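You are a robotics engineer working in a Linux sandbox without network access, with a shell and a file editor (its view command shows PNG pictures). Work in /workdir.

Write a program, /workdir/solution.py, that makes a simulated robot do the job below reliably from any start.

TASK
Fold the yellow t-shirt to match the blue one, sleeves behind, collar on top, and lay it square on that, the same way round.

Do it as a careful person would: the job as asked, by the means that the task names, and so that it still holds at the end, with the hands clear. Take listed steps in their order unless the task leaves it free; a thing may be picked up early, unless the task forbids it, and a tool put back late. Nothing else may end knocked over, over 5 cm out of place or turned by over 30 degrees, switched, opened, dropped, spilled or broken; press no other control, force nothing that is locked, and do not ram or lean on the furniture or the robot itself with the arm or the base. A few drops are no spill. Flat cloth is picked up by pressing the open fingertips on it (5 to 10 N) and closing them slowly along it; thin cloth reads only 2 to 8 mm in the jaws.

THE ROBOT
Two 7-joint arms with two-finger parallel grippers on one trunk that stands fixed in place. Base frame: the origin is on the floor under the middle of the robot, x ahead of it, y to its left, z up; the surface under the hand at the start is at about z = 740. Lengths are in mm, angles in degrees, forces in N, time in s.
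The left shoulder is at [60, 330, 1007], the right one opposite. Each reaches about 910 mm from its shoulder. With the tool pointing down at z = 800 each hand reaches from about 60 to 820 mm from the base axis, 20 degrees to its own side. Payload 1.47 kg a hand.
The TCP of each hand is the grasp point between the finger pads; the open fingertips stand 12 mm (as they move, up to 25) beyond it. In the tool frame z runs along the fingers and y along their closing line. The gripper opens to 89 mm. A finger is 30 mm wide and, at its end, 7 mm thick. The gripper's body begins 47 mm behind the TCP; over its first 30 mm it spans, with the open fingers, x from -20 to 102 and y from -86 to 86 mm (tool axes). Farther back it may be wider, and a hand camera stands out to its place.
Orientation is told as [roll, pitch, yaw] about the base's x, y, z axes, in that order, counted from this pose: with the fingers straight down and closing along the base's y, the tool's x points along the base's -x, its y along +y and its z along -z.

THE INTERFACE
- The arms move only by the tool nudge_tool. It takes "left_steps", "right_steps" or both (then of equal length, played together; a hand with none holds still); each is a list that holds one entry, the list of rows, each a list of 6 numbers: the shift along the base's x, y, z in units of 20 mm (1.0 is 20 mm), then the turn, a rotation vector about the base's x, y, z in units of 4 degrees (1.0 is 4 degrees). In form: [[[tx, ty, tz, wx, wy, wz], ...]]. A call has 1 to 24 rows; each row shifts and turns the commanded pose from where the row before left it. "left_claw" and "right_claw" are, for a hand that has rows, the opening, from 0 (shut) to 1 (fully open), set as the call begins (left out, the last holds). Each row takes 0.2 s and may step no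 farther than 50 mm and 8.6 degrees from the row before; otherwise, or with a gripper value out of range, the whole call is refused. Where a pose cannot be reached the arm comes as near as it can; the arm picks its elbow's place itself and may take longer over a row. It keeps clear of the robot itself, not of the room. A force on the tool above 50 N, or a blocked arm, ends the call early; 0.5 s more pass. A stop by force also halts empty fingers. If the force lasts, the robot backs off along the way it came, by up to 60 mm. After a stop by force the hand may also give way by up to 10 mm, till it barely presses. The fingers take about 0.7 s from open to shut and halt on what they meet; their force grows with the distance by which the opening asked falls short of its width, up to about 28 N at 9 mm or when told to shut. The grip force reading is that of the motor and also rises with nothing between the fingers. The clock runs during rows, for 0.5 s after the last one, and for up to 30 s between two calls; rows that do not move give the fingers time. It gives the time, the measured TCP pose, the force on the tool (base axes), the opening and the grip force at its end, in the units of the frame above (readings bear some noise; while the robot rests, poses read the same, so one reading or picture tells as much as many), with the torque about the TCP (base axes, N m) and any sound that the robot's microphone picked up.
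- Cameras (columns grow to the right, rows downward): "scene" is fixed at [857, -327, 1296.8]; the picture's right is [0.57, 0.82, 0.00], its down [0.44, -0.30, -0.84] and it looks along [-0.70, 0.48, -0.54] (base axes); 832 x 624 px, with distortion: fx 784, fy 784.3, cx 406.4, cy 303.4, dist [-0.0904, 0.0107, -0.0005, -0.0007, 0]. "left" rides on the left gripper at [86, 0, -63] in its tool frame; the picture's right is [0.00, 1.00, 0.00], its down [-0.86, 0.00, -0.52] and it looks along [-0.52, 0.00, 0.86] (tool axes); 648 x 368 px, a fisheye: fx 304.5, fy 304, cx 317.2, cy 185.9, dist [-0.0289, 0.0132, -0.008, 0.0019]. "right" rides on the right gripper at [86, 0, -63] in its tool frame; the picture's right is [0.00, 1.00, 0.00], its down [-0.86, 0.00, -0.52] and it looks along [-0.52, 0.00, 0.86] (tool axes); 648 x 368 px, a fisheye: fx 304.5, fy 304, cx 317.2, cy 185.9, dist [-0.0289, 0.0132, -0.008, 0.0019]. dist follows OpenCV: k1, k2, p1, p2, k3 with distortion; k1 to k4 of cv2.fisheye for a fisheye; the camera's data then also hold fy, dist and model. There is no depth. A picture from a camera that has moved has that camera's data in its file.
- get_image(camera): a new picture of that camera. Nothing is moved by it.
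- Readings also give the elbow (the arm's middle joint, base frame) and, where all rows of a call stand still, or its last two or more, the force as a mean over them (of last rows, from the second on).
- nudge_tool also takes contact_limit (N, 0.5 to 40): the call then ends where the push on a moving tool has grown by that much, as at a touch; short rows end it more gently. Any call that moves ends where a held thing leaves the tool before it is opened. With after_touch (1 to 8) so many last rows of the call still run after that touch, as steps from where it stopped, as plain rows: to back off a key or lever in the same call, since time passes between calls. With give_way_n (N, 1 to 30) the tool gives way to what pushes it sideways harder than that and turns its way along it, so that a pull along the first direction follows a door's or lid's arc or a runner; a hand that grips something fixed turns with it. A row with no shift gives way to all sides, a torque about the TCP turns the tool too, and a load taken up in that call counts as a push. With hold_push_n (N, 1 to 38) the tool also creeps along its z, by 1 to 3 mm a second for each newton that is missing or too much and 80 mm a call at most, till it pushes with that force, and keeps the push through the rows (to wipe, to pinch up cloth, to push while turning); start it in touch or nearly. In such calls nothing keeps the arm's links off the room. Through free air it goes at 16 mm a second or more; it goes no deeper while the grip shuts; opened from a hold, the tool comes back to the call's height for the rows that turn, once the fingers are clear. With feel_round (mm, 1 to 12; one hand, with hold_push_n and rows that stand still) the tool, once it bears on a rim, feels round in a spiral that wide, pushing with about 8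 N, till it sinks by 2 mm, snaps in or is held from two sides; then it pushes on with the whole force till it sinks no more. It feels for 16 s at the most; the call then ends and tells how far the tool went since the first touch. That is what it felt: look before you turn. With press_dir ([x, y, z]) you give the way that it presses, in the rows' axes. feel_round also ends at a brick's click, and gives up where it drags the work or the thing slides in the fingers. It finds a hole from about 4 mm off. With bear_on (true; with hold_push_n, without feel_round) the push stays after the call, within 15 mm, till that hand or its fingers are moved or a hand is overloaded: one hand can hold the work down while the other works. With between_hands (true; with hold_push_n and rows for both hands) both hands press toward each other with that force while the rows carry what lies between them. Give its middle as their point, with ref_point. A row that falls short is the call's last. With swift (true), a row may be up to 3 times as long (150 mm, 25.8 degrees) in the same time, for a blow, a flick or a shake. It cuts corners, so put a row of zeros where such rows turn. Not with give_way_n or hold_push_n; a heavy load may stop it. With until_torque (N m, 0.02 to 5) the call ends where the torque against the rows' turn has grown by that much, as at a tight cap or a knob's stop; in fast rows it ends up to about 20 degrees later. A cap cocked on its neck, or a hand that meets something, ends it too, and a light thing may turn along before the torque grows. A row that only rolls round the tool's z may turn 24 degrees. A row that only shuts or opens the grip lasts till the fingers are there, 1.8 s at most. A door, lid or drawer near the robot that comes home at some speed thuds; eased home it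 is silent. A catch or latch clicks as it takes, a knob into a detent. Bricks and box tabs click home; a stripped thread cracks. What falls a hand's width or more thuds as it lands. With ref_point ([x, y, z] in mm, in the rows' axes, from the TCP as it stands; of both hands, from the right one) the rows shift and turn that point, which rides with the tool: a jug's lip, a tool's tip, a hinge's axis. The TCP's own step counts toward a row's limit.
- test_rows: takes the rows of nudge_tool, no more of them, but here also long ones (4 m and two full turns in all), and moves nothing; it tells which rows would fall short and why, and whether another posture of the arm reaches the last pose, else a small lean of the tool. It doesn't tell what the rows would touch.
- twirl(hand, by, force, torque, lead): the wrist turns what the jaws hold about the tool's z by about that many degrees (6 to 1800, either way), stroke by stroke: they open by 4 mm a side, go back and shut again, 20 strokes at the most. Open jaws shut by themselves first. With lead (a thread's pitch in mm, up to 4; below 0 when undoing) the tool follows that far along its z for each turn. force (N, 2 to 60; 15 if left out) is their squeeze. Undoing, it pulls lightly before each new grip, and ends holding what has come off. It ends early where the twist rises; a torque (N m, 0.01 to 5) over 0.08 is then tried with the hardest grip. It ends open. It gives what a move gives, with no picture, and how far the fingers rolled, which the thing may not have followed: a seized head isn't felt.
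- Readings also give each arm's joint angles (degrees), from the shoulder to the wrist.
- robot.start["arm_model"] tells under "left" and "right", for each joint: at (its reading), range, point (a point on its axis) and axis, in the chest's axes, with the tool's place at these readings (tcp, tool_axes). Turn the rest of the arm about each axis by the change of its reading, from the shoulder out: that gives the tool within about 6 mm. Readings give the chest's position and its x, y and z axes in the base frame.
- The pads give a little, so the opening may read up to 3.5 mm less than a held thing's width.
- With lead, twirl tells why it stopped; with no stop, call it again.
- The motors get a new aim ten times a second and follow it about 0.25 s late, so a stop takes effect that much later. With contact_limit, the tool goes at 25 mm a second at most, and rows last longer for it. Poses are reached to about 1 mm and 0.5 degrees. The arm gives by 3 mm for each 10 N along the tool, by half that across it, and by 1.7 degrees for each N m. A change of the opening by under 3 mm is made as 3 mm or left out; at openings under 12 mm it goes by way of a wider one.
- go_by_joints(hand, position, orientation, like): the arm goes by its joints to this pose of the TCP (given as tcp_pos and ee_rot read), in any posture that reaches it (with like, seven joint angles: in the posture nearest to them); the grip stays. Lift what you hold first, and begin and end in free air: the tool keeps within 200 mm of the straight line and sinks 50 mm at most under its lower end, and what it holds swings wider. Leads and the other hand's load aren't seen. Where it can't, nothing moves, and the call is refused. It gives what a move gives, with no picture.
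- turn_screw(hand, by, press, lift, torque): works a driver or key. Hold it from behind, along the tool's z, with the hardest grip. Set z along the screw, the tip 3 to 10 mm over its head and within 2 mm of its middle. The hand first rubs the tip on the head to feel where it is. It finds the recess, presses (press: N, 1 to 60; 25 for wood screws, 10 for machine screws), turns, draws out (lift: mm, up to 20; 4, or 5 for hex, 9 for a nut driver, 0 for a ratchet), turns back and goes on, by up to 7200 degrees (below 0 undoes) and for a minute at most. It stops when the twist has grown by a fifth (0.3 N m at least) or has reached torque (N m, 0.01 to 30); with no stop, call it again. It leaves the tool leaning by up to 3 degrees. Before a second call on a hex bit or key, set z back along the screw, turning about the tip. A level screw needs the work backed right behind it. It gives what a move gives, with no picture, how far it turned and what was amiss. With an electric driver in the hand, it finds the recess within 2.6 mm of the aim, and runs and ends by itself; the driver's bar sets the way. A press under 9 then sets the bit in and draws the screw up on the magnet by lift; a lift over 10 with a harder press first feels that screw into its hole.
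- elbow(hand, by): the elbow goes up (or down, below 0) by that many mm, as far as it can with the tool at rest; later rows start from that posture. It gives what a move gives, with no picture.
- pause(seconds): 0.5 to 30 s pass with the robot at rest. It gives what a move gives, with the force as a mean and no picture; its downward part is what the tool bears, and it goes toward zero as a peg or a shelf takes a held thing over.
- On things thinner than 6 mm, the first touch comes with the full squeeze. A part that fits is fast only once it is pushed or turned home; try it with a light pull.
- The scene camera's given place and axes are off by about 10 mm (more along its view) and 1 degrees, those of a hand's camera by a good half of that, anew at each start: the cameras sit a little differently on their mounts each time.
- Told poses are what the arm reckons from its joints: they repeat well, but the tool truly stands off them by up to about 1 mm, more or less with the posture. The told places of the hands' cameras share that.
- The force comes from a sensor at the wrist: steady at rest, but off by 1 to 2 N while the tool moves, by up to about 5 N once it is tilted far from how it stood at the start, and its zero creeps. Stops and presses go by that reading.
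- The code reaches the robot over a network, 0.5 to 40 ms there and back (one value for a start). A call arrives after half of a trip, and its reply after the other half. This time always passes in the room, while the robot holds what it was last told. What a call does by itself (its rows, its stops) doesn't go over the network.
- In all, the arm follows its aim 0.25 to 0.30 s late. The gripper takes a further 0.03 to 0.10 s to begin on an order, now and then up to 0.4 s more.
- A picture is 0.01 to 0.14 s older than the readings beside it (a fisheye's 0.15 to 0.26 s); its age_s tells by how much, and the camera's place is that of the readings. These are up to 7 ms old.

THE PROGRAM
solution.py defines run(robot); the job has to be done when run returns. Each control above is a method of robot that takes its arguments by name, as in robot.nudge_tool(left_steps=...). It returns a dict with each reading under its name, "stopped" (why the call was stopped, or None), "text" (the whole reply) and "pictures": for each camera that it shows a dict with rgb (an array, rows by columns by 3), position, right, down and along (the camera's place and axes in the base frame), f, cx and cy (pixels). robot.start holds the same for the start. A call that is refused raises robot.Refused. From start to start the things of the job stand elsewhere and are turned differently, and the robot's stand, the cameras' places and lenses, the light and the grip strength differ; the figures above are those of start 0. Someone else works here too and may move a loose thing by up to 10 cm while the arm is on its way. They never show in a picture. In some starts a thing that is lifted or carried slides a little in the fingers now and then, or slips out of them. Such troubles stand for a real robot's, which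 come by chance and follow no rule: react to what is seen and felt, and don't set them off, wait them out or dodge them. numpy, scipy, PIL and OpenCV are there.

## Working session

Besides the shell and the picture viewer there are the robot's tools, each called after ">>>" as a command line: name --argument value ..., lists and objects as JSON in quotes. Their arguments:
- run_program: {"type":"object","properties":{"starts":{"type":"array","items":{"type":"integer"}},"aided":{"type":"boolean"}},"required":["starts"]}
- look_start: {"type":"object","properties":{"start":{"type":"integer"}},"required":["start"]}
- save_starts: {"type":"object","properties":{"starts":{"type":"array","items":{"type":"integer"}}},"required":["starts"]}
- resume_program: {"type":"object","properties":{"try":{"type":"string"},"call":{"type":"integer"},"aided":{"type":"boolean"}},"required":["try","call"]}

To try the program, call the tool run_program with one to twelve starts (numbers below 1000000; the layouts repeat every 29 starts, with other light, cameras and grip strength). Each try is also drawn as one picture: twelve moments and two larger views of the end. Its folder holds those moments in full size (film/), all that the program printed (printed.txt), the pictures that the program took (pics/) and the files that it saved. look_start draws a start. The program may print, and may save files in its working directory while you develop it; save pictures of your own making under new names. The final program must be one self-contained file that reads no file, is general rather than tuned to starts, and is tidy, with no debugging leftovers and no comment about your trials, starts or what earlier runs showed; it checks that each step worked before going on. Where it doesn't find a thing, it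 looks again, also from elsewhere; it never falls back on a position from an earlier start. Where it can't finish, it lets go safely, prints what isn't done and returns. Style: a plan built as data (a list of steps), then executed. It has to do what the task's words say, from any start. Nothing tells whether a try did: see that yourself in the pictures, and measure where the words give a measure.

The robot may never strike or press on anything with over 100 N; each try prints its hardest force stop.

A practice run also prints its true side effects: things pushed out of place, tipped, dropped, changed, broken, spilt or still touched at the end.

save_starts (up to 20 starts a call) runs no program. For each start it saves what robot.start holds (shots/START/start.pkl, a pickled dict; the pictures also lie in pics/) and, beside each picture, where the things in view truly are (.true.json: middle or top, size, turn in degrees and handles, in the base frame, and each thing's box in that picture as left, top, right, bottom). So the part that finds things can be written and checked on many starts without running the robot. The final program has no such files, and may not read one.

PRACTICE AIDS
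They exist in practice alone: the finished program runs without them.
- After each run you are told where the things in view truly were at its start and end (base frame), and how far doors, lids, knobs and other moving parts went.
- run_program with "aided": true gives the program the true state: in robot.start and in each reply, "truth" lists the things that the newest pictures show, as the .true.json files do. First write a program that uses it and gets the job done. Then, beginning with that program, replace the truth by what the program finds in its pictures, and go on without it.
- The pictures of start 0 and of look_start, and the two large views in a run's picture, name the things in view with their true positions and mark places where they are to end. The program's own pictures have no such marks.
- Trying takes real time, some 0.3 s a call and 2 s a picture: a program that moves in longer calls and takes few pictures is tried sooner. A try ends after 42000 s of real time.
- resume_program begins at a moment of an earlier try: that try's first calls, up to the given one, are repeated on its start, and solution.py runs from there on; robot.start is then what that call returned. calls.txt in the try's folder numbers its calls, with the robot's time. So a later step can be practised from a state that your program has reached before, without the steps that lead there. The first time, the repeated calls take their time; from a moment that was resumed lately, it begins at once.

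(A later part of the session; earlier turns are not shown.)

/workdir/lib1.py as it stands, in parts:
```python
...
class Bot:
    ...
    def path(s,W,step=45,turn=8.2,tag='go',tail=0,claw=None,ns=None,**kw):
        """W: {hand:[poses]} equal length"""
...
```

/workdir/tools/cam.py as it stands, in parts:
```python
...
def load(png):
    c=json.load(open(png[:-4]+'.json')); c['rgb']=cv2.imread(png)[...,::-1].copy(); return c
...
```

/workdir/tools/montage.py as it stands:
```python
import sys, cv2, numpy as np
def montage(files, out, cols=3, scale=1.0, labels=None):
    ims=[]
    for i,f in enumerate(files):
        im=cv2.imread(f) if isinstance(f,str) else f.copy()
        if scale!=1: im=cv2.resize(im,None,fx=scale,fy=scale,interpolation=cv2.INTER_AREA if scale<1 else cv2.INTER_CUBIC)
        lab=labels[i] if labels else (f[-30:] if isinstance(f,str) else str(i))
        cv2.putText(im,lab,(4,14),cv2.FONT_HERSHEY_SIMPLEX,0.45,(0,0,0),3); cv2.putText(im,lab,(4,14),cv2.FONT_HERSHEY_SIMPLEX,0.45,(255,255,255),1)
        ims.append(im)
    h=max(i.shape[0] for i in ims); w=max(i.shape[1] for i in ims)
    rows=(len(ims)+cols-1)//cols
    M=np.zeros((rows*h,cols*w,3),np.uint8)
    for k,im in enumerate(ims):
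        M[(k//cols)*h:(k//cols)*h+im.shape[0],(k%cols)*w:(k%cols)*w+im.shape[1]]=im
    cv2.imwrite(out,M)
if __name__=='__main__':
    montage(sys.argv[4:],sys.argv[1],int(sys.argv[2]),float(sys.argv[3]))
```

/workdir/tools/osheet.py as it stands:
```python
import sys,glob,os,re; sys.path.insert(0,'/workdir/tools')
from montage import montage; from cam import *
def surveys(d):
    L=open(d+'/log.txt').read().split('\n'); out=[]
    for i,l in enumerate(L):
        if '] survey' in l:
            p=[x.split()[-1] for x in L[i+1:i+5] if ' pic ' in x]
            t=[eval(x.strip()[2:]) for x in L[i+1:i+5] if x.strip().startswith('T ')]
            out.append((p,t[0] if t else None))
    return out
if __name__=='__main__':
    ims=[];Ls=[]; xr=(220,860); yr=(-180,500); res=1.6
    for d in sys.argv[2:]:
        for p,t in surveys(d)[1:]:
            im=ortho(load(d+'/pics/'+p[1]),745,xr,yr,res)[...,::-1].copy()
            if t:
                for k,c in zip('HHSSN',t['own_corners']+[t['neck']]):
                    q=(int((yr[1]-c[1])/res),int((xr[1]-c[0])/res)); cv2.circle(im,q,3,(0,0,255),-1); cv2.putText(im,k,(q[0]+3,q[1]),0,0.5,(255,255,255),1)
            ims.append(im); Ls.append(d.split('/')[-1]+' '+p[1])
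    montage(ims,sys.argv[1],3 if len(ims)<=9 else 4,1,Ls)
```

View /workdir/start0/pics/000_scene.png

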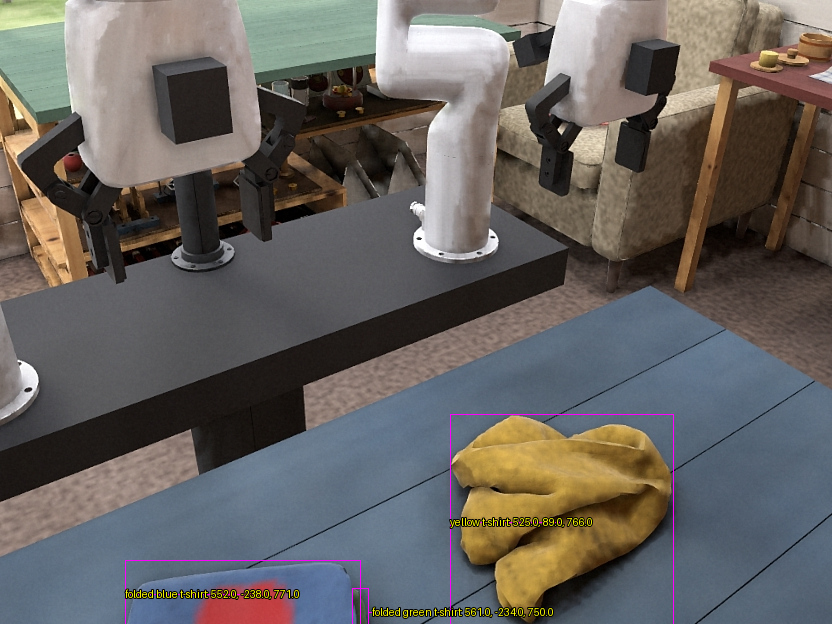

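```bash
cd /workdir && python3 tools/osheet.py view/o.jpg runs/006_start9 runs/006_start11 runs/006_start26 && cat runs/006_start9/log.txt | cut -c1-230 && cat runs/007_start4/log.txt | cut -c1-200
```

```text
      T {'own_corners': [[517.0, 75.0, 741.0], [472.0, 124.0, 741.0], [443.0, 155.0, 745.0], [578.0, 20.0, 741.0]], 'neck': [474.0, 190.0, 741.0], 'lies_open': 0.24, 'top_z': 813.0}
#1 [    3 sim   3.4] survey | l [560, 400, 1169, -90, 0, -55] F[-0.4, 0.1, -0.1] w88.7 | r [560, -61, 1170, 90, 0, 55] F[-0.5, 0.5, 0.6] w88.7 
#2 pic left 002_left.png
      T {'own_corners': [[517.0, 75.0, 741.0], [472.0, 124.0, 741.0], [443.0, 155.0, 745.0], [578.0, 20.0, 741.0]], 'neck': [474.0, 190.0, 741.0], 'lies_open': 0.24, 'top_z': 813.0}
#3 pic right 003_right.png
      T {'own_corners': [[517.0, 75.0, 741.0], [472.0, 124.0, 741.0], [443.0, 155.0, 745.0], [578.0, 20.0, 741.0]], 'neck': [474.0, 190.0, 741.0], 'lies_open': 0.24, 'top_z': 813.0}
#4 [   10 sim   7.1] over | l [477, 173, 809, -59, 18, -30] F[0.1, 0.4, 0.1] w40.5 | r [564, 31, 810, 121, -18, 30] F[0.1, -0.1, 0.3] w40.5 
#5 [   80 sim  10.8] touch | l [478, 172, 753, -59, 18, -30] F[-0.3, 0.5, 1.2] w40.5 | r [564, 30, 752, 121, -18, 30] F[-0.6, 0.8, 1.5] w40.5 
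#6 [  107 sim  11.6] press | l [478, 172, 752, -59, 18, -30] F[-0.7, 0.1, 3.4] w40.5 | r [564, 31, 751, 121, -18, 30] F[-0.8, 0.2, 3.6] w40.5 
#7 [  204 sim  14.2] shut | l [478, 172, 752, -59, 18, -30] F[-1.3, 0.4, 7.2] w3.6 | r [565, 31, 751, 121, -18, 30] F[1.0, 1.0, 6.2] w6.5 
#8 [  316 sim  17.4] lift | l [560, 233, 1248, -90, 0, -54] F[-0.1, -0.1, -0.2] w3.2 | r [558, 66, 1245, 90, 0, 55] F[-0.1, 0.3, 0.1] w6.1 
#9 pic scene 011_scene.png
      T {'own_corners': [[559.0, 20.0, 992.0], [561.0, 200.0, 915.0], [582.0, 234.0, 1055.0], [558.0, 50.0, 1229.0]], 'neck': [562.0, 244.0, 1230.0], 'lies_open': 0.13, 'top_z': 1276.0}
#10 [  382 sim  19.5] stretch | l [560, 259, 1248, -90, 2, -53] F[-0.3, -2.0, -0.5] w3.2 | r [558, 41, 1246, 90, -1, 55] F[0.0, 3.0, 0.3] w6.1 stopped in row 4 (right hand): the force on the tool changed by as much as was asked; t
span 212.08996921277836
#11 pic scene 013_scene.png
      T {'own_corners': [[535.0, 18.0, 990.0], [556.0, 227.0, 916.0], [574.0, 250.0, 1053.0], [557.0, 26.0, 1229.0]], 'neck': [562.0, 268.0, 1229.0], 'lies_open': 0.12, 'top_z': 1273.0}
#12 pic left 014_left.png
      T {'own_corners': [[535.0, 18.0, 990.0], [556.0, 228.0, 916.0], [572.0, 249.0, 1053.0], [557.0, 26.0, 1229.0]], 'neck': [562.0, 268.0, 1229.0], 'lies_open': 0.12, 'top_z': 1273.0}
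#13 [  523 sim  23.6] lay | l [330, 256, 764, -90, 1, -20] F[0.0, -1.5, 0.3] w3.2 | r [331, 44, 766, 90, 0, 20] F[0.7, 2.8, 0.3] w6.1 
#14 [  562 sim  25.0] open | l [331, 257, 764, -90, 1, -20] F[0.0, 0.3, 0.0] w44.5 | r [331, 43, 766, 90, 0, 20] F[-0.3, 0.5, 0.3] w44.8 
#15 [  582 sim  26.0] clear | l [331, 257, 854, -90, 1, -20] F[-0.2, 0.6, 0.0] w44.5 | r [331, 43, 855, 90, 0, 20] F[-0.1, 0.2, 0.4] w44.8 
#16 [  585 sim  28.9] survey | l [560, 400, 1170, -90, 0, -55] F[-0.2, 0.4, -0.1] w88.7 | r [561, -59, 1170, 90, 0, 55] F[-0.5, 0.6, 0.6] w88.7 
#17 pic left 020_left.png
      T {'own_corners': [[544.0, -8.0, 742.0], [580.0, 231.0, 744.0], [481.0, 262.0, 751.0], [329.0, 12.0, 741.0]], 'neck': [348.0, 255.0, 754.0], 'lies_open': 0.47, 'top_z': 791.0}
#18 pic right 021_right.png
      T {'own_corners': [[544.0, -8.0, 742.0], [580.0, 231.0, 744.0], [481.0, 262.0, 751.0], [329.0, 12.0, 741.0]], 'neck': [348.0, 255.0, 754.0], 'lies_open': 0.47, 'top_z': 791.0}
#19 [  593 sim  34.5] over | l [471, 247, 809, 59, 18, 30] F[0.0, 1.0, 0.0] w40.5 | r [338, 28, 808, 59, 18, 30] F[0.0, 0.3, 0.5] w40.1 
#20 [  636 sim  37.4] touch | l [472, 246, 753, 59, 18, 30] F[0.0, 1.0, 2.1] w40.5 | r [337, 28, 752, 59, 18, 30] F[-0.2, 0.6, 1.0] w40.1 
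#21 [  668 sim  38.1] press | l [472, 246, 753, 59, 18, 30] F[0.1, 1.1, 4.0] w40.5 | r [337, 28, 750, 59, 18, 30] F[-0.1, 0.3, 2.4] w40.1 
#22 [  765 sim  40.3] shut | l [472, 247, 752, 59, 18, 30] F[-1.0, 0.9, 7.9] w4.4 | r [338, 29, 751, 59, 18, 30] F[0.4, 0.1, 7.4] w7.2 
#23 [ 1043 sim  46.8] lift | l [556, 276, 1232, -83, 1, -51] F[-0.2, 0.1, -0.4] w3.6 | r [549, 22, 1230, 89, 1, 54] F[-0.4, 1.0, 0.6] w6.8 
#24 [ 1078 sim  47.5] lift | l [561, 277, 1247, -90, 0, -55] F[-0.7, -0.4, -0.3] w3.6 | r [559, 20, 1247, 90, 0, 55] F[-0.5, 0.5, 0.3] w6.8 
#25 pic scene 031_scene.png
      T {'own_corners': [[580.0, 156.0, 1018.0], [639.0, 279.0, 1151.0], [563.0, 252.0, 1254.0], [560.0, 4.0, 1231.0]], 'neck': [519.0, 224.0, 1167.0], 'lies_open': 0.16, 'top_z': 1272.0}
#26 [ 1219 sim  51.8] stretch | l [560, 357, 1249, -90, 8, -48] F[-0.2, -2.0, -0.3] w3.2 | r [559, -58, 1248, 90, 0, 55] F[-0.2, 2.9, 0.6] w6.8 stopped in row 9 (left hand): the force on the tool changed by as much as was asked; t
span 409.67194191395043
#27 pic scene 033_scene.png
      T {'own_corners': [[570.0, -19.0, 980.0], [576.0, 269.0, 978.0], [561.0, 327.0, 1259.0], [560.0, -74.0, 1232.0]], 'neck': [548.0, 177.0, 1255.0], 'lies_open': 0.16, 'top_z': 1273.0}
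#28 pic left 034_left.png
      T {'own_corners': [[570.0, -19.0, 980.0], [576.0, 272.0, 980.0], [561.0, 327.0, 1259.0], [560.0, -74.0, 1232.0]], 'neck': [548.0, 177.0, 1255.0], 'lies_open': 0.16, 'top_z': 1273.0}
#29 [ 1329 sim  55.9] lay | l [329, 355, 764, -90, 0, -20] F[-0.2, -2.4, -0.1] w3.2 | r [330, -55, 765, 90, 0, 20] F[-0.1, 3.2, 0.3] w6.8 
#30 [ 1348 sim  57.1] open | l [330, 356, 765, -90, 0, -20] F[-0.2, 0.3, -0.1] w44.5 | r [331, -56, 765, 90, 0, 20] F[-0.2, 0.3, 0.4] w44.8 
#31 [ 1357 sim  58.1] clear | l [330, 356, 855, -90, 0, -20] F[-0.1, 0.3, -0.1] w44.5 | r [331, -55, 856, 90, 0, 20] F[0.0, 0.6, 0.1] w44.8 
#32 [ 1359 sim  60.5] survey | l [560, 400, 1171, -90, -1, -55] F[-0.9, -0.4, 0.0] w88.3 | r [559, -60, 1171, 90, 0, 55] F[0.0, 0.1, 0.8] w88.7 
#33 pic left 040_left.png
      T {'own_corners': [[582.0, -50.0, 745.0], [569.0, 256.0, 742.0], [325.0, 300.0, 763.0], [348.0, -81.0, 741.0]], 'neck': [305.0, 155.0, 765.0], 'lies_open': 0.65, 'top_z': 782.0}
#34 pic right 041_right.png
      T {'own_corners': [[582.0, -50.0, 745.0], [569.0, 256.0, 742.0], [325.0, 300.0, 763.0], [348.0, -81.0, 741.0]], 'neck': [305.0, 155.0, 765.0], 'lies_open': 0.65, 'top_z': 782.0}
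#35 [ 1364 sim  63.2] over | l [555, 245, 802, -87, 0, -10] F[-0.1, 0.2, 0.5] w40.1 | r [568, -39, 801, 93, -1, 10] F[-0.3, 0.3, 0.3] w40.5 
#36 [ 1384 sim  66.0] touch | l [555, 245, 746, -87, 1, -10] F[-0.1, 0.6, -0.2] w40.1 | r [568, -39, 746, 93, -1, 10] F[-0.1, 0.4, 0.1] w40.5 
#37 [ 1396 sim  66.8] press | l [556, 245, 744, -87, 1, -10] F[-0.3, 0.4, 2.3] w40.5 | r [568, -39, 744, 93, -1, 10] F[0.2, 0.7, 0.4] w40.5 
#38 [ 1427 sim  68.4] shut | l [556, 245, 745, -87, 1, -10] F[-1.7, 0.2, 6.6] w3.6 | r [569, -39, 744, 92, -1, 10] F[-1.8, 0.5, 7.2] w4.0 
#39 [ 1481 sim  71.4] lift | l [559, 291, 1246, -90, 0, -55] F[-0.4, -1.6, -0.6] w3.6 | r [559, 9, 1245, 90, 0, 55] F[-0.1, 1.9, 0.4] w4.0 
#40 pic scene 049_scene.png
      T {'own_corners': [[560.0, -5.0, 1242.0], [560.0, 298.0, 1243.0], [497.0, 345.0, 931.0], [572.0, -52.0, 947.0]], 'neck': [569.0, 159.0, 865.0], 'lies_open': 0.13, 'top_z': 1276.0}
#41 [ 1504 sim  72.9] stretch | l [560, 303, 1246, -90, 2, -54] F[-0.6, -3.2, -0.4] w3.6 | r [558, -1, 1247, 90, 0, 55] F[-0.4, 3.7, 0.9] w4.0 stopped in row 3 (right hand): the force on the tool changed by as much as was asked; t
span 298.7375293774588
#42 pic scene 051_scene.png
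      T {'own_corners': [[559.0, -14.0, 1244.0], [560.0, 310.0, 1243.0], [537.0, 350.0, 926.0], [581.0, -31.0, 936.0]], 'neck': [585.0, 156.0, 864.0], 'lies_open': 0.12, 'top_z': 1271.0}
#43 pic left 052_left.png
      T {'own_corners': [[559.0, -14.0, 1244.0], [560.0, 310.0, 1243.0], [542.0, 349.0, 926.0], [581.0, -31.0, 936.0]], 'neck': [589.0, 155.0, 864.0], 'lies_open': 0.12, 'top_z': 1271.0}
#44 [ 1575 sim  77.1] lay | l [329, 300, 766, -90, 0, -19] F[0.3, -0.6, -0.1] w3.6 | r [330, -1, 764, 90, 0, 20] F[-0.5, 1.9, 0.1] w4.0 
#45 [ 1589 sim  78.3] open | l [330, 300, 765, -90, 0, -19] F[0.1, 0.8, 0.0] w44.5 | r [331, -1, 764, 90, 0, 20] F[-0.2, 0.5, 0.5] w44.1 
#46 [ 1595 sim  79.5] clear | l [330, 300, 856, -90, 0, -19] F[-0.5, -0.1, 0.0] w44.5 | r [331, -1, 854, 90, 0, 20] F[-0.2, 0.5, 0.6] w44.1 
#47 [ 1597 sim  82.0] survey | l [561, 401, 1170, -90, 0, -55] F[0.2, -0.2, -0.1] w88.7 | r [560, -60, 1170, 90, 0, 55] F[-0.4, 0.2, 0.8] w88.7 
#48 pic left 058_left.png
      T {'own_corners': [[327.0, 1.0, 755.0], [319.0, 307.0, 758.0], [549.0, 300.0, 741.0], [551.0, -2.0, 741.0]], 'neck': [706.0, 169.0, 742.0], 'lies_open': 0.81, 'top_z': 777.0}
#49 pic right 059_right.png
      T {'own_corners': [[327.0, 1.0, 755.0], [319.0, 307.0, 758.0], [549.0, 300.0, 741.0], [551.0, -2.0, 741.0]], 'neck': [706.0, 169.0, 742.0], 'lies_open': 0.81, 'top_z': 777.0}
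#0 [    3 sim   3.7] joints | l [560, 330, 1080, 0, 25, 0] F[-0.1, 0.3, -0.1] w88.7 | r [389, 46, 1042, 180, 0, 0] F[0.1, 0.1, -0.1] w88.7 
[-29.1, -18.6, 25.2, 120.6, 11.8, 52.0, -8.7]
#0 [    6 sim   6.8] joints | l [560, 330, 1080, 0, 25, 0] F[-0.1, 0.2, 0.1] w88.7 | r [561, -230, 1081, 11, 25, 5] F[0.3, -0.1, 0.0] w88.7 
[-23.0, -17.4, 30.0, 118.9, 12.9, 51.7, -9.0]
#1 [   10 sim   7.8] view | l [560, 330, 1080, 0, 25, 0] F[0.0, 0.4, -0.1] w88.7 | r [560, -230, 1079, 11, 25, 5] F[0.3, -0.2, -0.2] w88.7 
[-29.1, -19.0, 25.3, 121.0, 11.7, 51.5, -8.6] [-22.9, -17.5, 30.0, 119.2, 12.9, 51.5, -9.4]
#2 pic left 005_left.png
#3 pic right 006_right.png
#4 [   16 sim  11.1] view | l [540, 300, 1170, -90, 0, -50] F[0.0, 0.0, -0.4] w88.7 | r [540, -200, 1170, 90, 0, 50] F[0.1, 0.4, -0.1] w88.7 
[-26.9, 8.7, 5.6, 82.5, 46.9, 105.6, -104.9] [-18.3, 1.9, 8.8, 91.7, 48.9, 94.7, -99.1]
#5 pic left 008_left.png
#6 pic right 009_right.png
#7 [   20 sim  13.1] view | l [429, 260, 1000, -45, 39, -39] F[-0.1, -0.1, 0.0] w88.7 | r [430, -199, 1000, 45, 38, 39] F[0.4, 0.0, -0.3] w88.7 
[-28.7, -47.4, 13.2, 162.2, 73.9, 59.8, -101.3] [-16.5, -49.7, 18.8, 163.4, 79.4, 49.3, -93.2]
#8 pic left 012_left.png
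#9 pic right 013_right.png
#10 [   27 sim  16.3] view | l [620, 250, 1000, -125, -20, -29] F[0.0, -0.1, 0.0] w88.7 | r [620, -200, 1000, 125, -20, 29] F[0.5, -0.1, -0.1] w88.7 
[-17.7, 43.4, 25.2, 52.6, 12.9, 105.6, -119.6] [-13.5, 41.7, 24.3, 55.7, 15.2, 101.8, -116.4]
#11 pic left 015_left.png
#12 pic right 016_right.png
#13 [   34 sim  21.8] view | l [524, 202, 1115, 53, 13, 23] F[0.0, 0.0, 0.2] w88.7 | r [523, -200, 1115, -43, 18, -21] F[0.0, -0.3, 0.3] w88.7 
#14 [   36 sim  22.8] view | l [520, 200, 1121, 60, 15, 26] F[-0.1, 0.1, 0.0] w88.7 | r [520, -200, 1120, -50, 20, -23] F[0.2, -0.3, 0.2] w88.7 
[13.8, -2.4, 17.7, 95.9, -29.3, 87.5, 93.2] [10.3, -7.7, 19.3, 102.4, -27.5, 79.9, 83.0]
#15 pic left 020_left.png
#16 pic right 021_right.png
```

View /workdir/view/o.jpg

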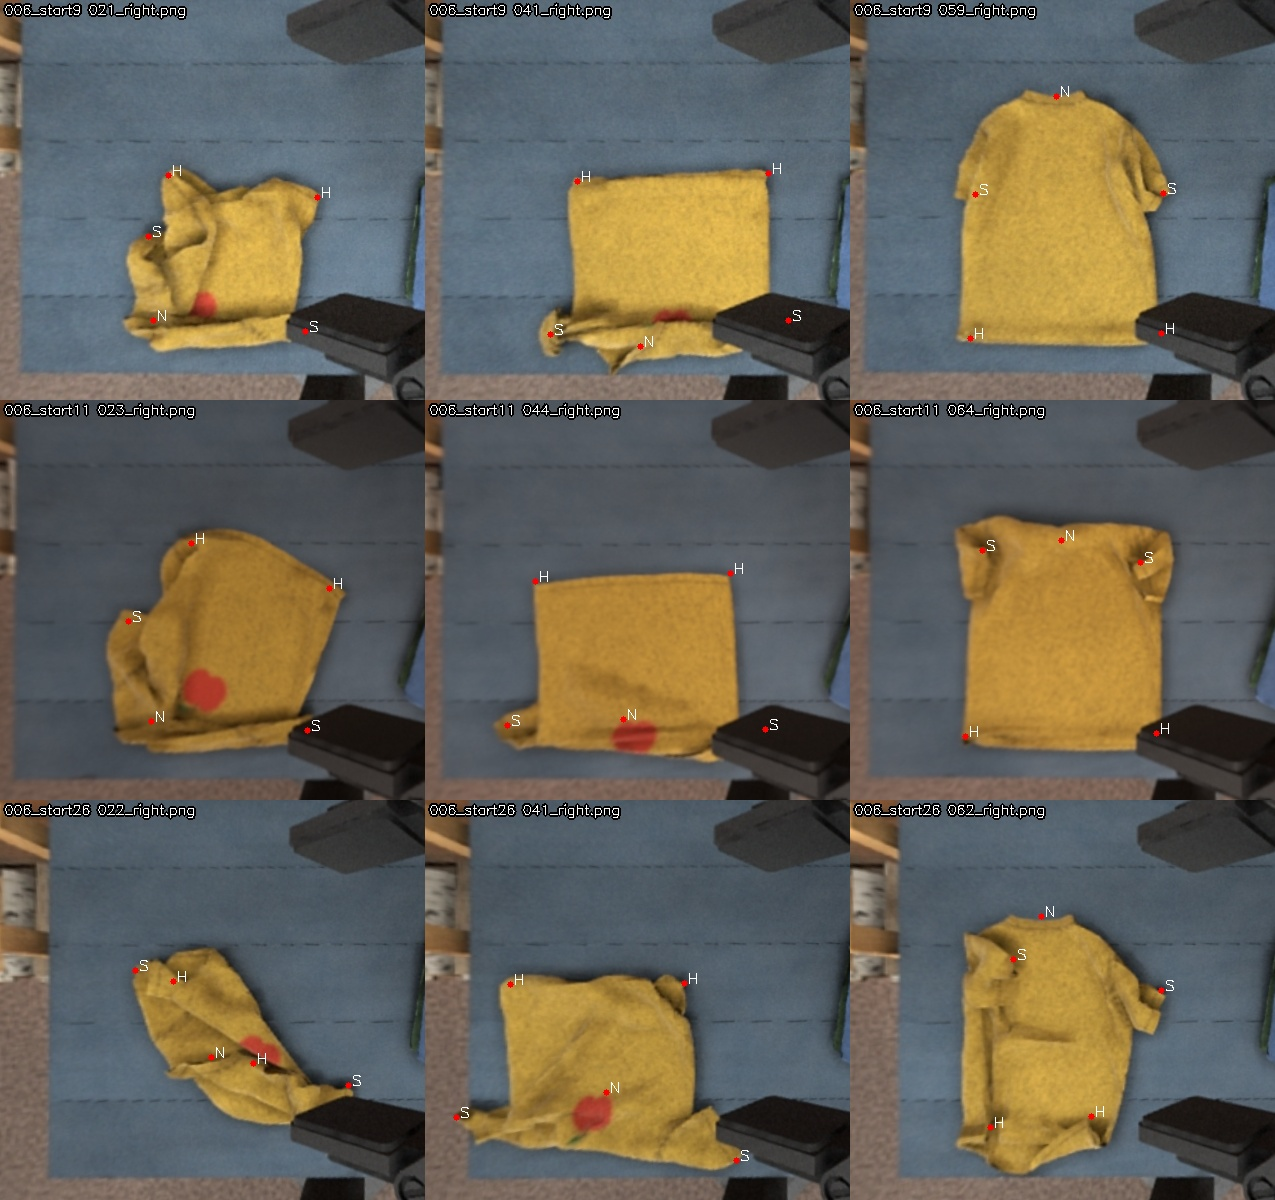

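```bash
cd /workdir && python3 - <<'E'
import sys; sys.path.insert(0,'tools')
from cam import *; from montage import montage
import glob
fs=sorted(glob.glob('runs/007_start0/pics/*.png')); print(fs)
ims=[cv2.imread(f) for f in ['runs/007_start0/pics/006_right.png','runs/007_start0/pics/013_right.png','runs/007_start0/pics/024_right.png','runs/007_start0/pics/026_right.png']]
montage(ims,'view/s.jpg',2,1,['a','b','c','d'])
E
cat runs/007_start0/log.txt | tail -12 | cut -c1-600; cat shots/0/pics/000_right.true.json | head -c 2500
```

```text
['runs/007_start0/pics/000_left.png', 'runs/007_start0/pics/000_right.png', 'runs/007_start0/pics/000_scene.png', 'runs/007_start0/pics/005_left.png', 'runs/007_start0/pics/006_right.png', 'runs/007_start0/pics/008_left.png', 'runs/007_start0/pics/009_right.png', 'runs/007_start0/pics/012_left.png', 'runs/007_start0/pics/013_right.png', 'runs/007_start0/pics/015_left.png', 'runs/007_start0/pics/016_right.png', 'runs/007_start0/pics/020_left.png', 'runs/007_start0/pics/021_right.png', 'runs/007_start0/pics/024_right.png', 'runs/007_start0/pics/026_right.png']
#14 [   37 sim  24.0] view | l [520, 200, 1120, 60, 15, 26] F[0.1, 0.7, -0.1] w88.8 | r [520, -200, 1120, -50, 19, -23] F[-0.2, -0.2, 0.0] w88.8 
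[41.0, -2.2, -8.8, 95.6, -30.0, 88.2, 94.0] [100.4, 65.5, -121.2, 101.1, 40.6, 87.4, 32.8]
#15 pic left 020_left.png
#16 pic right 021_right.png
#17 [   45 sim  29.6] go | l [520, 151, 1050, 0, 0, 0] F[-0.1, 0.0, -0.2] w40.4 | r [500, -150, 1060, 89, 1, 120] F[-0.4, 0.2, -0.5] w88.8 
#18 pic right 024_right.png
#19 [   50 sim  32.5] go | l [520, 150, 1050, -90, 0, 0] F[-0.1, 0.1, -0.3] w40.4 | r [500, -150, 1060, 89, 1, 120] F[-0.3, -0.3, -0.2] w88.8 
#20 pic right 026_right.png
#21 [   54 sim  35.1] go | l [520, 200, 1000, -90, 0, -40] F[0.7, 0.4, -0.1] w40.4 | r [520, -150, 1001, 90, 0, 40] F[0.3, -0.2, 0.1] w88.8 
{'stopped': None, 'text': 'every row is in reach', 'every row is in reach': '', 'pictures': {}}
{'stopped': None, 'text': 'left hand would fall short: row 2, 3 (row 2: the arm is stretched; short by 269.0 mm and 0.0 degrees; no clear posture reaches the last pose from here)', 'left hand would fall short': 'row 2, 3 (row 2: the arm is stretched; short by 269.0 mm and 0.0 degrees; no clear posture reaches the last pose from here)', 'pictures': {}}
{'stopped': None, 'text': 'every row is in reach', 'every row is in reach': '', 'pictures': {}}
{"time_s": 0.0, "things": [{"name": "yellow t-shirt", "centre": [525.0, 89.0, 766.0], "corners": [[422.0, 144.0, 745.0], [449.0, 23.0, 771.0], [606.0, -18.0, 747.0], [578.0, 191.0, 748.0]], "top_z": 813.0, "own_corners": [[541.0, 79.0, 741.0], [518.0, 142.0, 741.0], [503.0, 181.0, 745.0], [577.0, 5.0, 741.0]], "lies_open": 0.24, "neck": [545.0, 202.0, 741.0], "box": [415, 90, 553, 217]}, {"name": "folded blue t-shirt", "centre": [552.0, -238.0, 771.0], "size": [189.0, 229.0, 21.0], "yaw": -116.0, "tilt": 0, "foot_top_z": [761.0, 782.0], "box": [205, 94, 366, 252]}, {"name": "folded green t-shirt", "centre": [561.0, -234.0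, 750.0], "size": [189.0, 229.0, 21.0], "yaw": -119.0, "tilt": 0, "foot_top_z": [738.0, 762.0], "box": [263, 96, 368, 191]}]}
```

View /workdir/view/s.jpg

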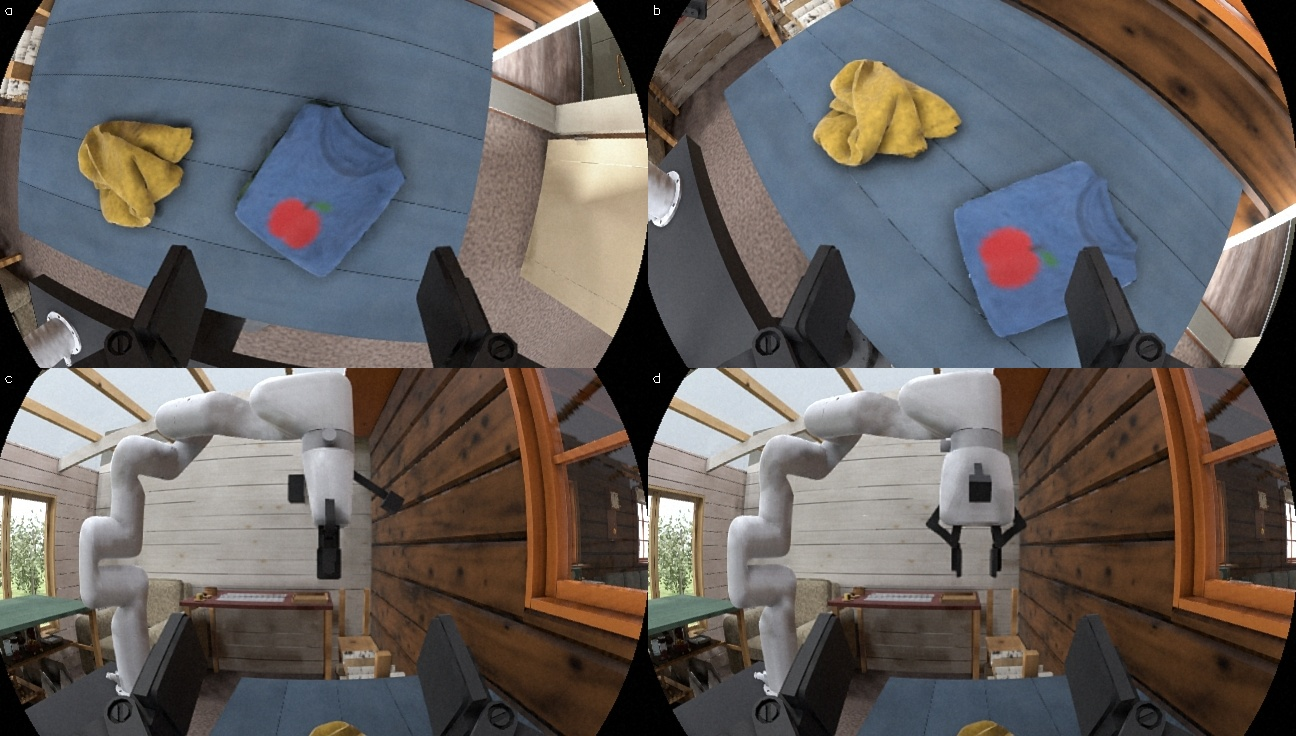

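```bash
cd /workdir && for s in 0 8 17 18 24; do echo == $s; grep '^\[' runs/007_start$s/log.txt; done; python3 - <<'E'
import pickle
s=pickle.load(open('shots/0/start.pkl','rb'))
print(s.keys())
import json; print(json.dumps(s['arm_model'])[:2600])
for n in range(0,29,1):
    s=pickle.load(open(f'shots/{n}/start.pkl','rb')); print(n,s['left_tcp_pos'],s['right_tcp_pos'],s['left_ee_rot'],s['chest position'],s['left_joint angles'][:3],s['right_joint angles'][:3])
E
```

```text
== 0
[30.2, -19.0, -26.0, 120.8, -12.6, 51.7, 9.2]
[45.3, -17.5, -29.7, 119.1, -12.9, 51.6, 9.4]
[30.3, -18.9, -26.3, 120.6, -12.0, 52.0, 8.7] [45.2, -17.3, -29.5, 118.9, -13.1, 51.7, 10.0]
[28.5, 15.5, -62.1, 81.4, 59.2, 115.1, -111.0] [94.2, -16.0, -91.4, 92.7, 33.9, 85.4, -90.2]
[20.7, -53.5, -26.8, 166.8, 38.0, 28.5, -77.1] [35.0, -53.2, -24.9, 169.7, 32.7, 14.7, -62.6]
[11.0, 46.5, -36.3, 48.7, 49.7, 117.2, -134.5] [19.1, 46.9, -43.3, 51.2, 55.3, 116.2, -132.6]
[41.0, -2.2, -8.8, 95.6, -30.0, 88.2, 94.0] [100.4, 65.5, -121.2, 101.1, 40.6, 87.4, 32.8]
== 8
[-29.4, -19.0, 25.4, 121.0, 12.1, 51.5, -8.7]
[-23.6, -17.5, 30.5, 118.8, 13.1, 52.0, -9.4]
[-29.4, -19.0, 25.4, 120.9, 12.1, 51.6, -8.8] [-23.4, -17.8, 30.3, 119.2, 13.4, 51.5, -9.2]
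[-27.4, 8.6, 6.1, 82.7, 46.8, 105.4, -105.3] [-18.8, 1.9, 9.1, 91.8, 49.2, 94.6, -99.3]
[-27.9, -47.3, 13.1, 161.8, 73.0, 59.0, -99.9] [-15.5, -49.6, 18.3, 163.6, 79.1, 48.3, -93.3]
[-17.7, 43.6, 25.3, 52.3, 12.9, 106.0, -119.6] [-12.6, 42.7, 23.5, 53.8, 15.2, 103.2, -116.1]
[13.8, -1.9, 17.9, 95.3, -29.2, 88.2, 93.2] [12.0, -7.2, 17.8, 101.9, -27.7, 80.5, 83.4]
== 17
[-28.6, -18.8, 24.9, 120.9, 11.5, 51.5, -8.5]
[-23.2, -17.5, 30.1, 119.0, 13.1, 51.7, -9.7]
[-28.6, -18.8, 24.8, 120.9, 11.6, 51.5, -8.5] [-23.2, -17.6, 30.3, 119.1, 12.9, 51.6, -8.9]
[-26.7, 8.6, 5.4, 82.5, 46.7, 105.6, -105.2] [-18.8, 2.3, 9.1, 91.4, 49.0, 95.1, -99.1]
[-28.4, -47.9, 13.3, 162.3, 73.5, 59.4, -100.2] [-15.9, -49.8, 19.1, 163.6, 79.5, 48.2, -92.9]
[-17.0, 44.3, 24.7, 51.0, 12.8, 106.6, -119.4] [-13.2, 42.4, 24.1, 54.5, 15.3, 102.6, -116.3]
[14.4, -2.1, 17.1, 95.5, -29.2, 88.0, 92.8] [10.8, -7.6, 18.7, 102.4, -27.5, 80.0, 83.3]
== 18
[-30.8, -19.2, 26.6, 120.9, 12.7, 51.8, -9.4]
[45.7, -17.4, -30.0, 118.8, -12.9, 51.9, 9.4]
[-30.7, -19.1, 26.6, 120.8, 12.6, 51.8, -9.4] [45.5, -17.4, -29.8, 118.8, -13.1, 51.9, 10.0]
[-28.8, 8.5, 7.7, 82.8, 46.5, 105.3, -104.6] [93.7, -14.7, -92.2, 92.9, 35.7, 86.2, -91.1]
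[-28.2, -47.3, 13.0, 162.0, 73.3, 59.3, -100.5] [34.4, -52.8, -24.2, 169.3, 33.9, 15.2, -63.8]
[-18.3, 43.9, 26.9, 52.3, 11.9, 105.6, -119.1] [18.7, 46.4, -42.1, 51.6, 54.6, 115.7, -131.8]
[12.2, -2.6, 19.2, 96.0, -29.0, 87.4, 93.1] [101.4, 64.5, -120.7, 101.4, 39.5, 86.6, 33.4]
== 24
[-30.2, -18.9, 26.1, 120.7, 12.2, 51.9, -8.9]
[-22.4, -17.3, 29.4, 119.0, 13.0, 51.7, -9.3]
[-30.2, -18.9, 26.1, 120.7, 12.2, 51.9, -9.0] [-22.5, -17.3, 29.7, 118.8, 12.3, 51.9, -8.9]
[-28.1, 8.8, 6.8, 82.5, 46.9, 105.9, -104.9] [-18.1, 2.5, 8.4, 91.3, 49.1, 95.0, -98.8]
[-27.9, -47.0, 12.8, 161.8, 73.2, 59.2, -100.6] [-15.9, -50.3, 19.0, 164.0, 80.1, 48.3, -93.3]
[-18.2, 42.6, 25.6, 53.9, 13.0, 104.7, -119.5] [-13.2, 42.2, 24.4, 54.7, 14.8, 102.5, -116.3]
[13.1, -2.4, 18.4, 96.0, -29.3, 87.5, 93.0] [10.6, -7.5, 18.9, 102.2, -27.5, 80.2, 83.0]
dict_keys(['stopped', 'text', 'clock', 'left_tcp_pos', 'left_ee_rot', 'left_ft_force', 'left_moment', 'left_grip_width', 'left_grip_force', 'left_joint angles', 'left_elbow', 'right_tcp_pos', 'right_ee_rot', 'right_ft_force', 'right_moment', 'right_grip_width', 'right_grip_force', 'right_joint angles', 'right_elbow', 'chest position', 'chest axes', 'pictures', 'arm_model'])
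{"left": {"at": [38.77, -17.55, -15.19, 124.68, -4.76, 72.36, -154.22], "range": [[-175.0, 175.0], [-116.0, 118.0], [-175.0, 175.0], [-3.0, 181.0], [-175.0, 175.0], [-95.0, 178.0], [-175.0, 175.0]], "point": [[60.0, 330.0, 0.0], [60.0, 330.0, 0.0], [-8.9, 385.3, 279.4], [37.4, 365.8, 294.6], [355.4, 219.9, 264.3], [355.4, 219.9, 264.3], [423.8, 187.0, 167.3]], "axis": [[0.0, 0.0, -1.0], [0.6262, 0.7797, 0.0], [0.2351, -0.1888, -0.9535], [0.4095, 0.9089, -0.079], [-0.8586, 0.4132, 0.3033], [0.4337, 0.9011, 0.0001], [0.0003, -0.0003, 1.0]], "slides": [false, false, false, false, false, false, false], "tcp": [423.8, 187.0, 17.5], "tool_axes": [[-1.0, -0.0014, 0.0003], [-0.0014, 1.0, 0.0003], [-0.0003, 0.0003, -1.0]]}, "right": {"at": [82.5, -28.62, -48.14, 118.16, -21.14, 82.39, -138.72], "range": [[-175.0, 175.0], [-116.0, 118.0], [-175.0, 175.0], [-3.0, 181.0], [-175.0, 175.0], [-95.0, 178.0], [-175.0, 175.0]], "point": [[60.0, -330.0, 0.0], [60.0, -330.0, 0.0], [41.7, -469.1, 257.2], [84.5, -443.7, 274.0], [366.2, -235.7, 300.3], [366.2, -235.7, 300.3], [423.5, -185.9, 203.3]], "axis": [[0.0, 0.0, 1.0], [-0.9915, 0.1304, 0.0], [-0.0625, -0.4748, 0.8778], [-0.5763, 0.7353, 0.3567], [0.7479, 0.6505, -0.1325], [-0.6564, 0.7544, -0.0009], [0.0006, -0.0007, -1.0]], "slides": [false, false, false, false, false, false, false], "tcp": [423.6, -186.0, 53.5], "tool_axes": [[-1.0, 0.0044, -0.0006], [0.0044, 1.0, -0.0007], [0.0006, -0.0007, -1.0]]}}
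0 [423.5, 187.1, 1024.6] [423.8, -186.0, 1060.6] [0.0, 0.0, 0.1] [0.1, -0.0, 1007.0] [38.8, -17.5, -15.2] [82.5, -28.6, -48.1]
1 [425.1, 241.8, 1004.2] [429.3, -173.3, 1076.6] [0.0, 0.1, 0.0] [0.0, 0.1, 1006.9] [33.4, -20.3, -17.4] [83.8, -25.5, -48.6]
2 [436.3, 373.6, 1013.5] [510.3, -58.3, 1103.5] [0.0, 0.0, 0.0] [-0.1, 0.0, 1006.9] [-34.0, -21.0, 23.9] [5.1, 11.8, 30.3]
3 [420.2, 194.3, 1013.8] [427.1, -178.8, 1060.5] [0.0, 0.0, 0.0] [0.1, -0.1, 1007.1] [38.3, -18.6, -15.5] [83.3, -27.1, -48.8]
4 [300.5, 393.0, 1005.3] [389.1, 46.0, 1066.7] [-0.1, 0.0, 0.0] [-0.1, -0.0, 1007.1] [-55.3, -54.8, 28.1] [44.2, 4.1, 4.9]
5 [441.3, 323.9, 1046.6] [452.3, -97.6, 1025.5] [0.0, 0.0, 0.0] [-0.1, 0.2, 1007.2] [52.6, -27.2, -41.8] [30.5, -4.4, 0.1]
6 [432.9, 283.2, 1026.0] [384.5, -73.7, 1080.2] [0.0, 0.1, 0.1] [0.0, 0.0, 1007.1] [68.6, -33.4, -48.9] [39.2, -12.7, -0.8]
7 [403.0, 329.2, 1079.9] [386.8, -60.1, 1080.7] [0.0, 0.1, 0.1] [-0.1, -0.1, 1007.0] [62.0, -40.5, -42.4] [35.3, -10.7, 3.7]
8 [415.2, 204.0, 1093.7] [429.6, -173.3, 1006.5] [0.0, 0.0, 0.0] [-0.0, -0.0, 1006.9] [37.5, -20.2, -14.5] [82.4, -24.9, -51.1]
9 [463.6, 237.8, 1049.5] [365.6, -140.6, 1084.9] [-0.1, -0.1, 0.1] [-0.0, 0.2, 1007.0] [70.7, -21.0, -49.1] [59.5, -25.2, -21.6]
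10 [406.7, 221.0, 1045.3] [452.4, -99.3, 1002.2] [0.1, -0.1, 0.1] [0.1, 0.1, 1007.0] [82.6, -39.1, -48.3] [30.3, -4.0, 0.1]
11 [397.3, 237.0, 1049.7] [439.5, -144.8, 1015.9] [0.0, 0.0, 0.0] [-0.1, -0.2, 1007.1] [36.1, -26.4, -16.6] [83.3, -17.8, -51.0]
12 [435.3, 156.7, 1004.0] [411.3, -211.8, 1031.3] [0.0, 0.0, 0.0] [0.0, -0.0, 1006.9] [39.5, -12.4, -13.5] [79.6, -34.7, -47.7]
13 [457.9, 416.3, 1009.9] [462.1, 23.0, 1009.7] [0.0, 0.0, 0.0] [-0.2, 0.1, 1007.0] [-24.4, -13.7, 11.0] [32.5, 11.4, 9.8]
14 [471.8, 456.1, 1010.3] [386.2, -62.2, 1091.1] [0.0, 0.0, 0.0] [0.1, 0.0, 1007.1] [-70.8, -14.0, 49.2] [36.1, -11.0, 2.9]
15 [422.2, 327.5, 1009.8] [452.0, -98.2, 1025.2] [0.0, -0.1, 0.1] [-0.1, -0.0, 1007.0] [-61.0, -37.4, 48.7] [26.6, -4.5, 3.9]
16 [424.9, 183.5, 1052.1] [551.0, -279.7, 1011.9] [0.0, 0.0, 0.1] [-0.0, 0.0, 1007.0] [39.0, -17.3, -14.8] [-70.4, 26.7, 90.1]
17 [420.5, 503.1, 1080.7] [456.5, 75.2, 1013.5] [0.0, 0.0, 0.0] [0.1, -0.1, 1007.0] [-40.1, -15.7, 12.3] [41.2, 17.9, 5.4]
18 [451.8, 98.3, 1051.3] [417.5, -200.1, 1028.7] [-0.1, -0.1, 0.0] [-0.1, 0.1, 1007.0] [27.7, -4.8, 2.8] [80.1, -31.4, -48.3]
19 [509.2, 394.1, 1059.8] [460.6, -45.1, 996.4] [0.3, 0.0, -0.1] [-0.0, 0.0, 1007.2] [91.7, -46.1, -69.4] [29.2, 3.2, 6.3]
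20 [435.6, 157.0, 1032.6] [429.1, -173.0, 1024.7] [0.0, 0.0, 0.0] [0.1, 0.1, 1007.0] [39.9, -13.0, -13.6] [82.3, -25.2, -50.0]
21 [384.8, 256.9, 1105.0] [386.9, -60.3, 1055.9] [0.0, 0.0, 0.0] [0.0, 0.0, 1007.1] [59.5, -34.8, -32.3] [37.9, -10.8, 1.4]
22 [421.4, 191.6, 1084.9] [446.4, -205.1, 1086.2] [0.0, 0.0, 0.1] [0.1, 0.1, 1007.1] [38.2, -18.4, -14.3] [99.6, -37.9, -58.3]
23 [400.4, 231.0, 1056.5] [448.4, -115.7, 1039.9] [0.0, 0.0, 0.1] [-0.0, 0.1, 1007.0] [82.4, -41.6, -47.1] [37.1, -7.0, -7.7]
24 [438.0, 150.5, 1020.3] [444.9, -310.7, 1045.4] [0.1, 0.0, 0.1] [0.2, -0.0, 1006.9] [39.9, -11.8, -13.2] [63.5, -30.4, -48.2]
25 [382.4, 260.6, 1104.5] [446.6, -120.9, 1022.4] [0.0, 0.0, 0.0] [-0.0, 0.2, 1007.1] [59.3, -35.5, -32.2] [41.5, -7.6, -12.4]
26 [454.5, 217.1, 1074.6] [361.7, -149.7, 1083.1] [0.0, 0.0, 0.1] [0.1, -0.1, 1007.0] [65.5, -18.7, -41.7] [59.1, -26.9, -21.6]
27 [450.5, 106.1, 1022.1] [495.5, -287.0, 1002.4] [0.0, 0.0, 0.1] [0.1, 0.1, 1007.0] [27.3, -5.4, 2.4] [77.1, -18.8, -64.1]
28 [441.5, 139.0, 1036.3] [437.4, -150.8, 1054.0] [0.0, 0.0, 0.1] [0.0, 0.0, 1007.0] [42.0, -10.4, -14.2] [86.5, -21.2, -51.6]
```

```bash
cd /workdir && cat runs/007_start0/pics/005_left.json | head -c 900; echo; cat runs/007_start0/calls.txt | head -30; ls runs/007_start0; python3 - <<'E'
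import pickle,numpy as np
from scipy.spatial.transform import Rotation as Rot
for n in (0,1,2,3,30):
    s=pickle.load(open(f'shots/{n}/start.pkl','rb'))
    for h in('left','right'):
        c=s['pictures'][h]; R=Rot.from_euler('xyz',s[h+'_ee_rot'],degrees=True).as_matrix()@np.diag([-1.,1,-1])
        print(n,h,np.round(R.T@(np.array(c['position'])-s[h+'_tcp_pos']),1),np.round(R.T@np.array(c['along']),3),c['f'],c['cx'],c['cy'],c['dist'],c['rgb'].shape)
E
```

```text
{"position": [601.1, 329.9, 1196.0], "right": [-0.0005, -1.0, 0.0027], "down": [-0.9942, 0.0008, 0.1082], "along": [-0.1082, -0.0027, -0.9942], "f": 304.5, "cx": 317.2, "cy": 185.9, "fy": 304.0, "dist": [-0.0289, 0.0132, -0.008, 0.0019], "model": "fisheye", "age_s": 0.21}
1 4.0 s go_by_joints
2 7.6 s go_by_joints
3 8.5 s nudge_tool
4 8.5 s get_image
5 8.6 s get_image
6 11.7 s nudge_tool
7 11.7 s get_image
8 11.8 s get_image
9 13.8 s nudge_tool
10 13.8 s get_image
11 13.8 s get_image
12 16.9 s nudge_tool
13 16.9 s get_image
14 16.9 s get_image
15 23.1 s nudge_tool
16 24.0 s nudge_tool
17 24.1 s get_image
18 24.1 s get_image
19 29.6 s nudge_tool
20 29.7 s get_image
21 32.5 s nudge_tool
22 32.5 s get_image
23 35.1 s nudge_tool
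24 35.1 s test_rows
25 35.1 s test_rows
26 35.1 s test_rows
calls.txt
film
film.png
log.txt
pics
printed.txt
solution.py
0 left [ 85.3   0.4 -63.2] [-0.518  0.003  0.855] 304.5 317.2 185.9 [-0.0289  0.0132 -0.008   0.0019] (368, 648, 3)
0 right [ 85.4   0.7 -62.2] [-0.519  0.001  0.855] 304.5 317.2 185.9 [-0.0289  0.0132 -0.008   0.0019] (368, 648, 3)
1 left [ 85.6   0.6 -63.5] [-0.516  0.     0.857] 304.5 317.2 185.9 [-0.0289  0.0132 -0.008   0.0019] (368, 648, 3)
1 right [ 85.8   0.6 -62.1] [-0.518 -0.001  0.856] 304.5 317.2 185.9 [-0.0289  0.0132 -0.008   0.0019] (368, 648, 3)
2 left [ 84.6   0.2 -61.4] [-0.518  0.001  0.855] 304.5 317.2 185.9 [-0.0289  0.0132 -0.008   0.0019] (368, 648, 3)
2 right [ 85.1   0.4 -62.4] [-0.518  0.001  0.856] 304.5 317.2 185.9 [-0.0289  0.0132 -0.008   0.0019] (368, 648, 3)
3 left [ 85.8   0.4 -63.3] [-0.517 -0.001  0.856] 304.5 317.2 185.9 [-0.0289  0.0132 -0.008   0.0019] (368, 648, 3)
3 right [ 85.3   0.2 -62.3] [-0.517 -0.001  0.856] 304.5 317.2 185.9 [-0.0289  0.0132 -0.008   0.0019] (368, 648, 3)
30 left [ 85.7   0.6 -63.3] [-0.519 -0.001  0.855] 304.5 317.2 185.9 [-0.0289  0.0132 -0.008   0.0019] (368, 648, 3)
30 right [ 85.3   0.2 -62.1] [-0.519  0.     0.855] 304.5 317.2 185.9 [-0.0289  0.0132 -0.008   0.0019] (368, 648, 3)
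```

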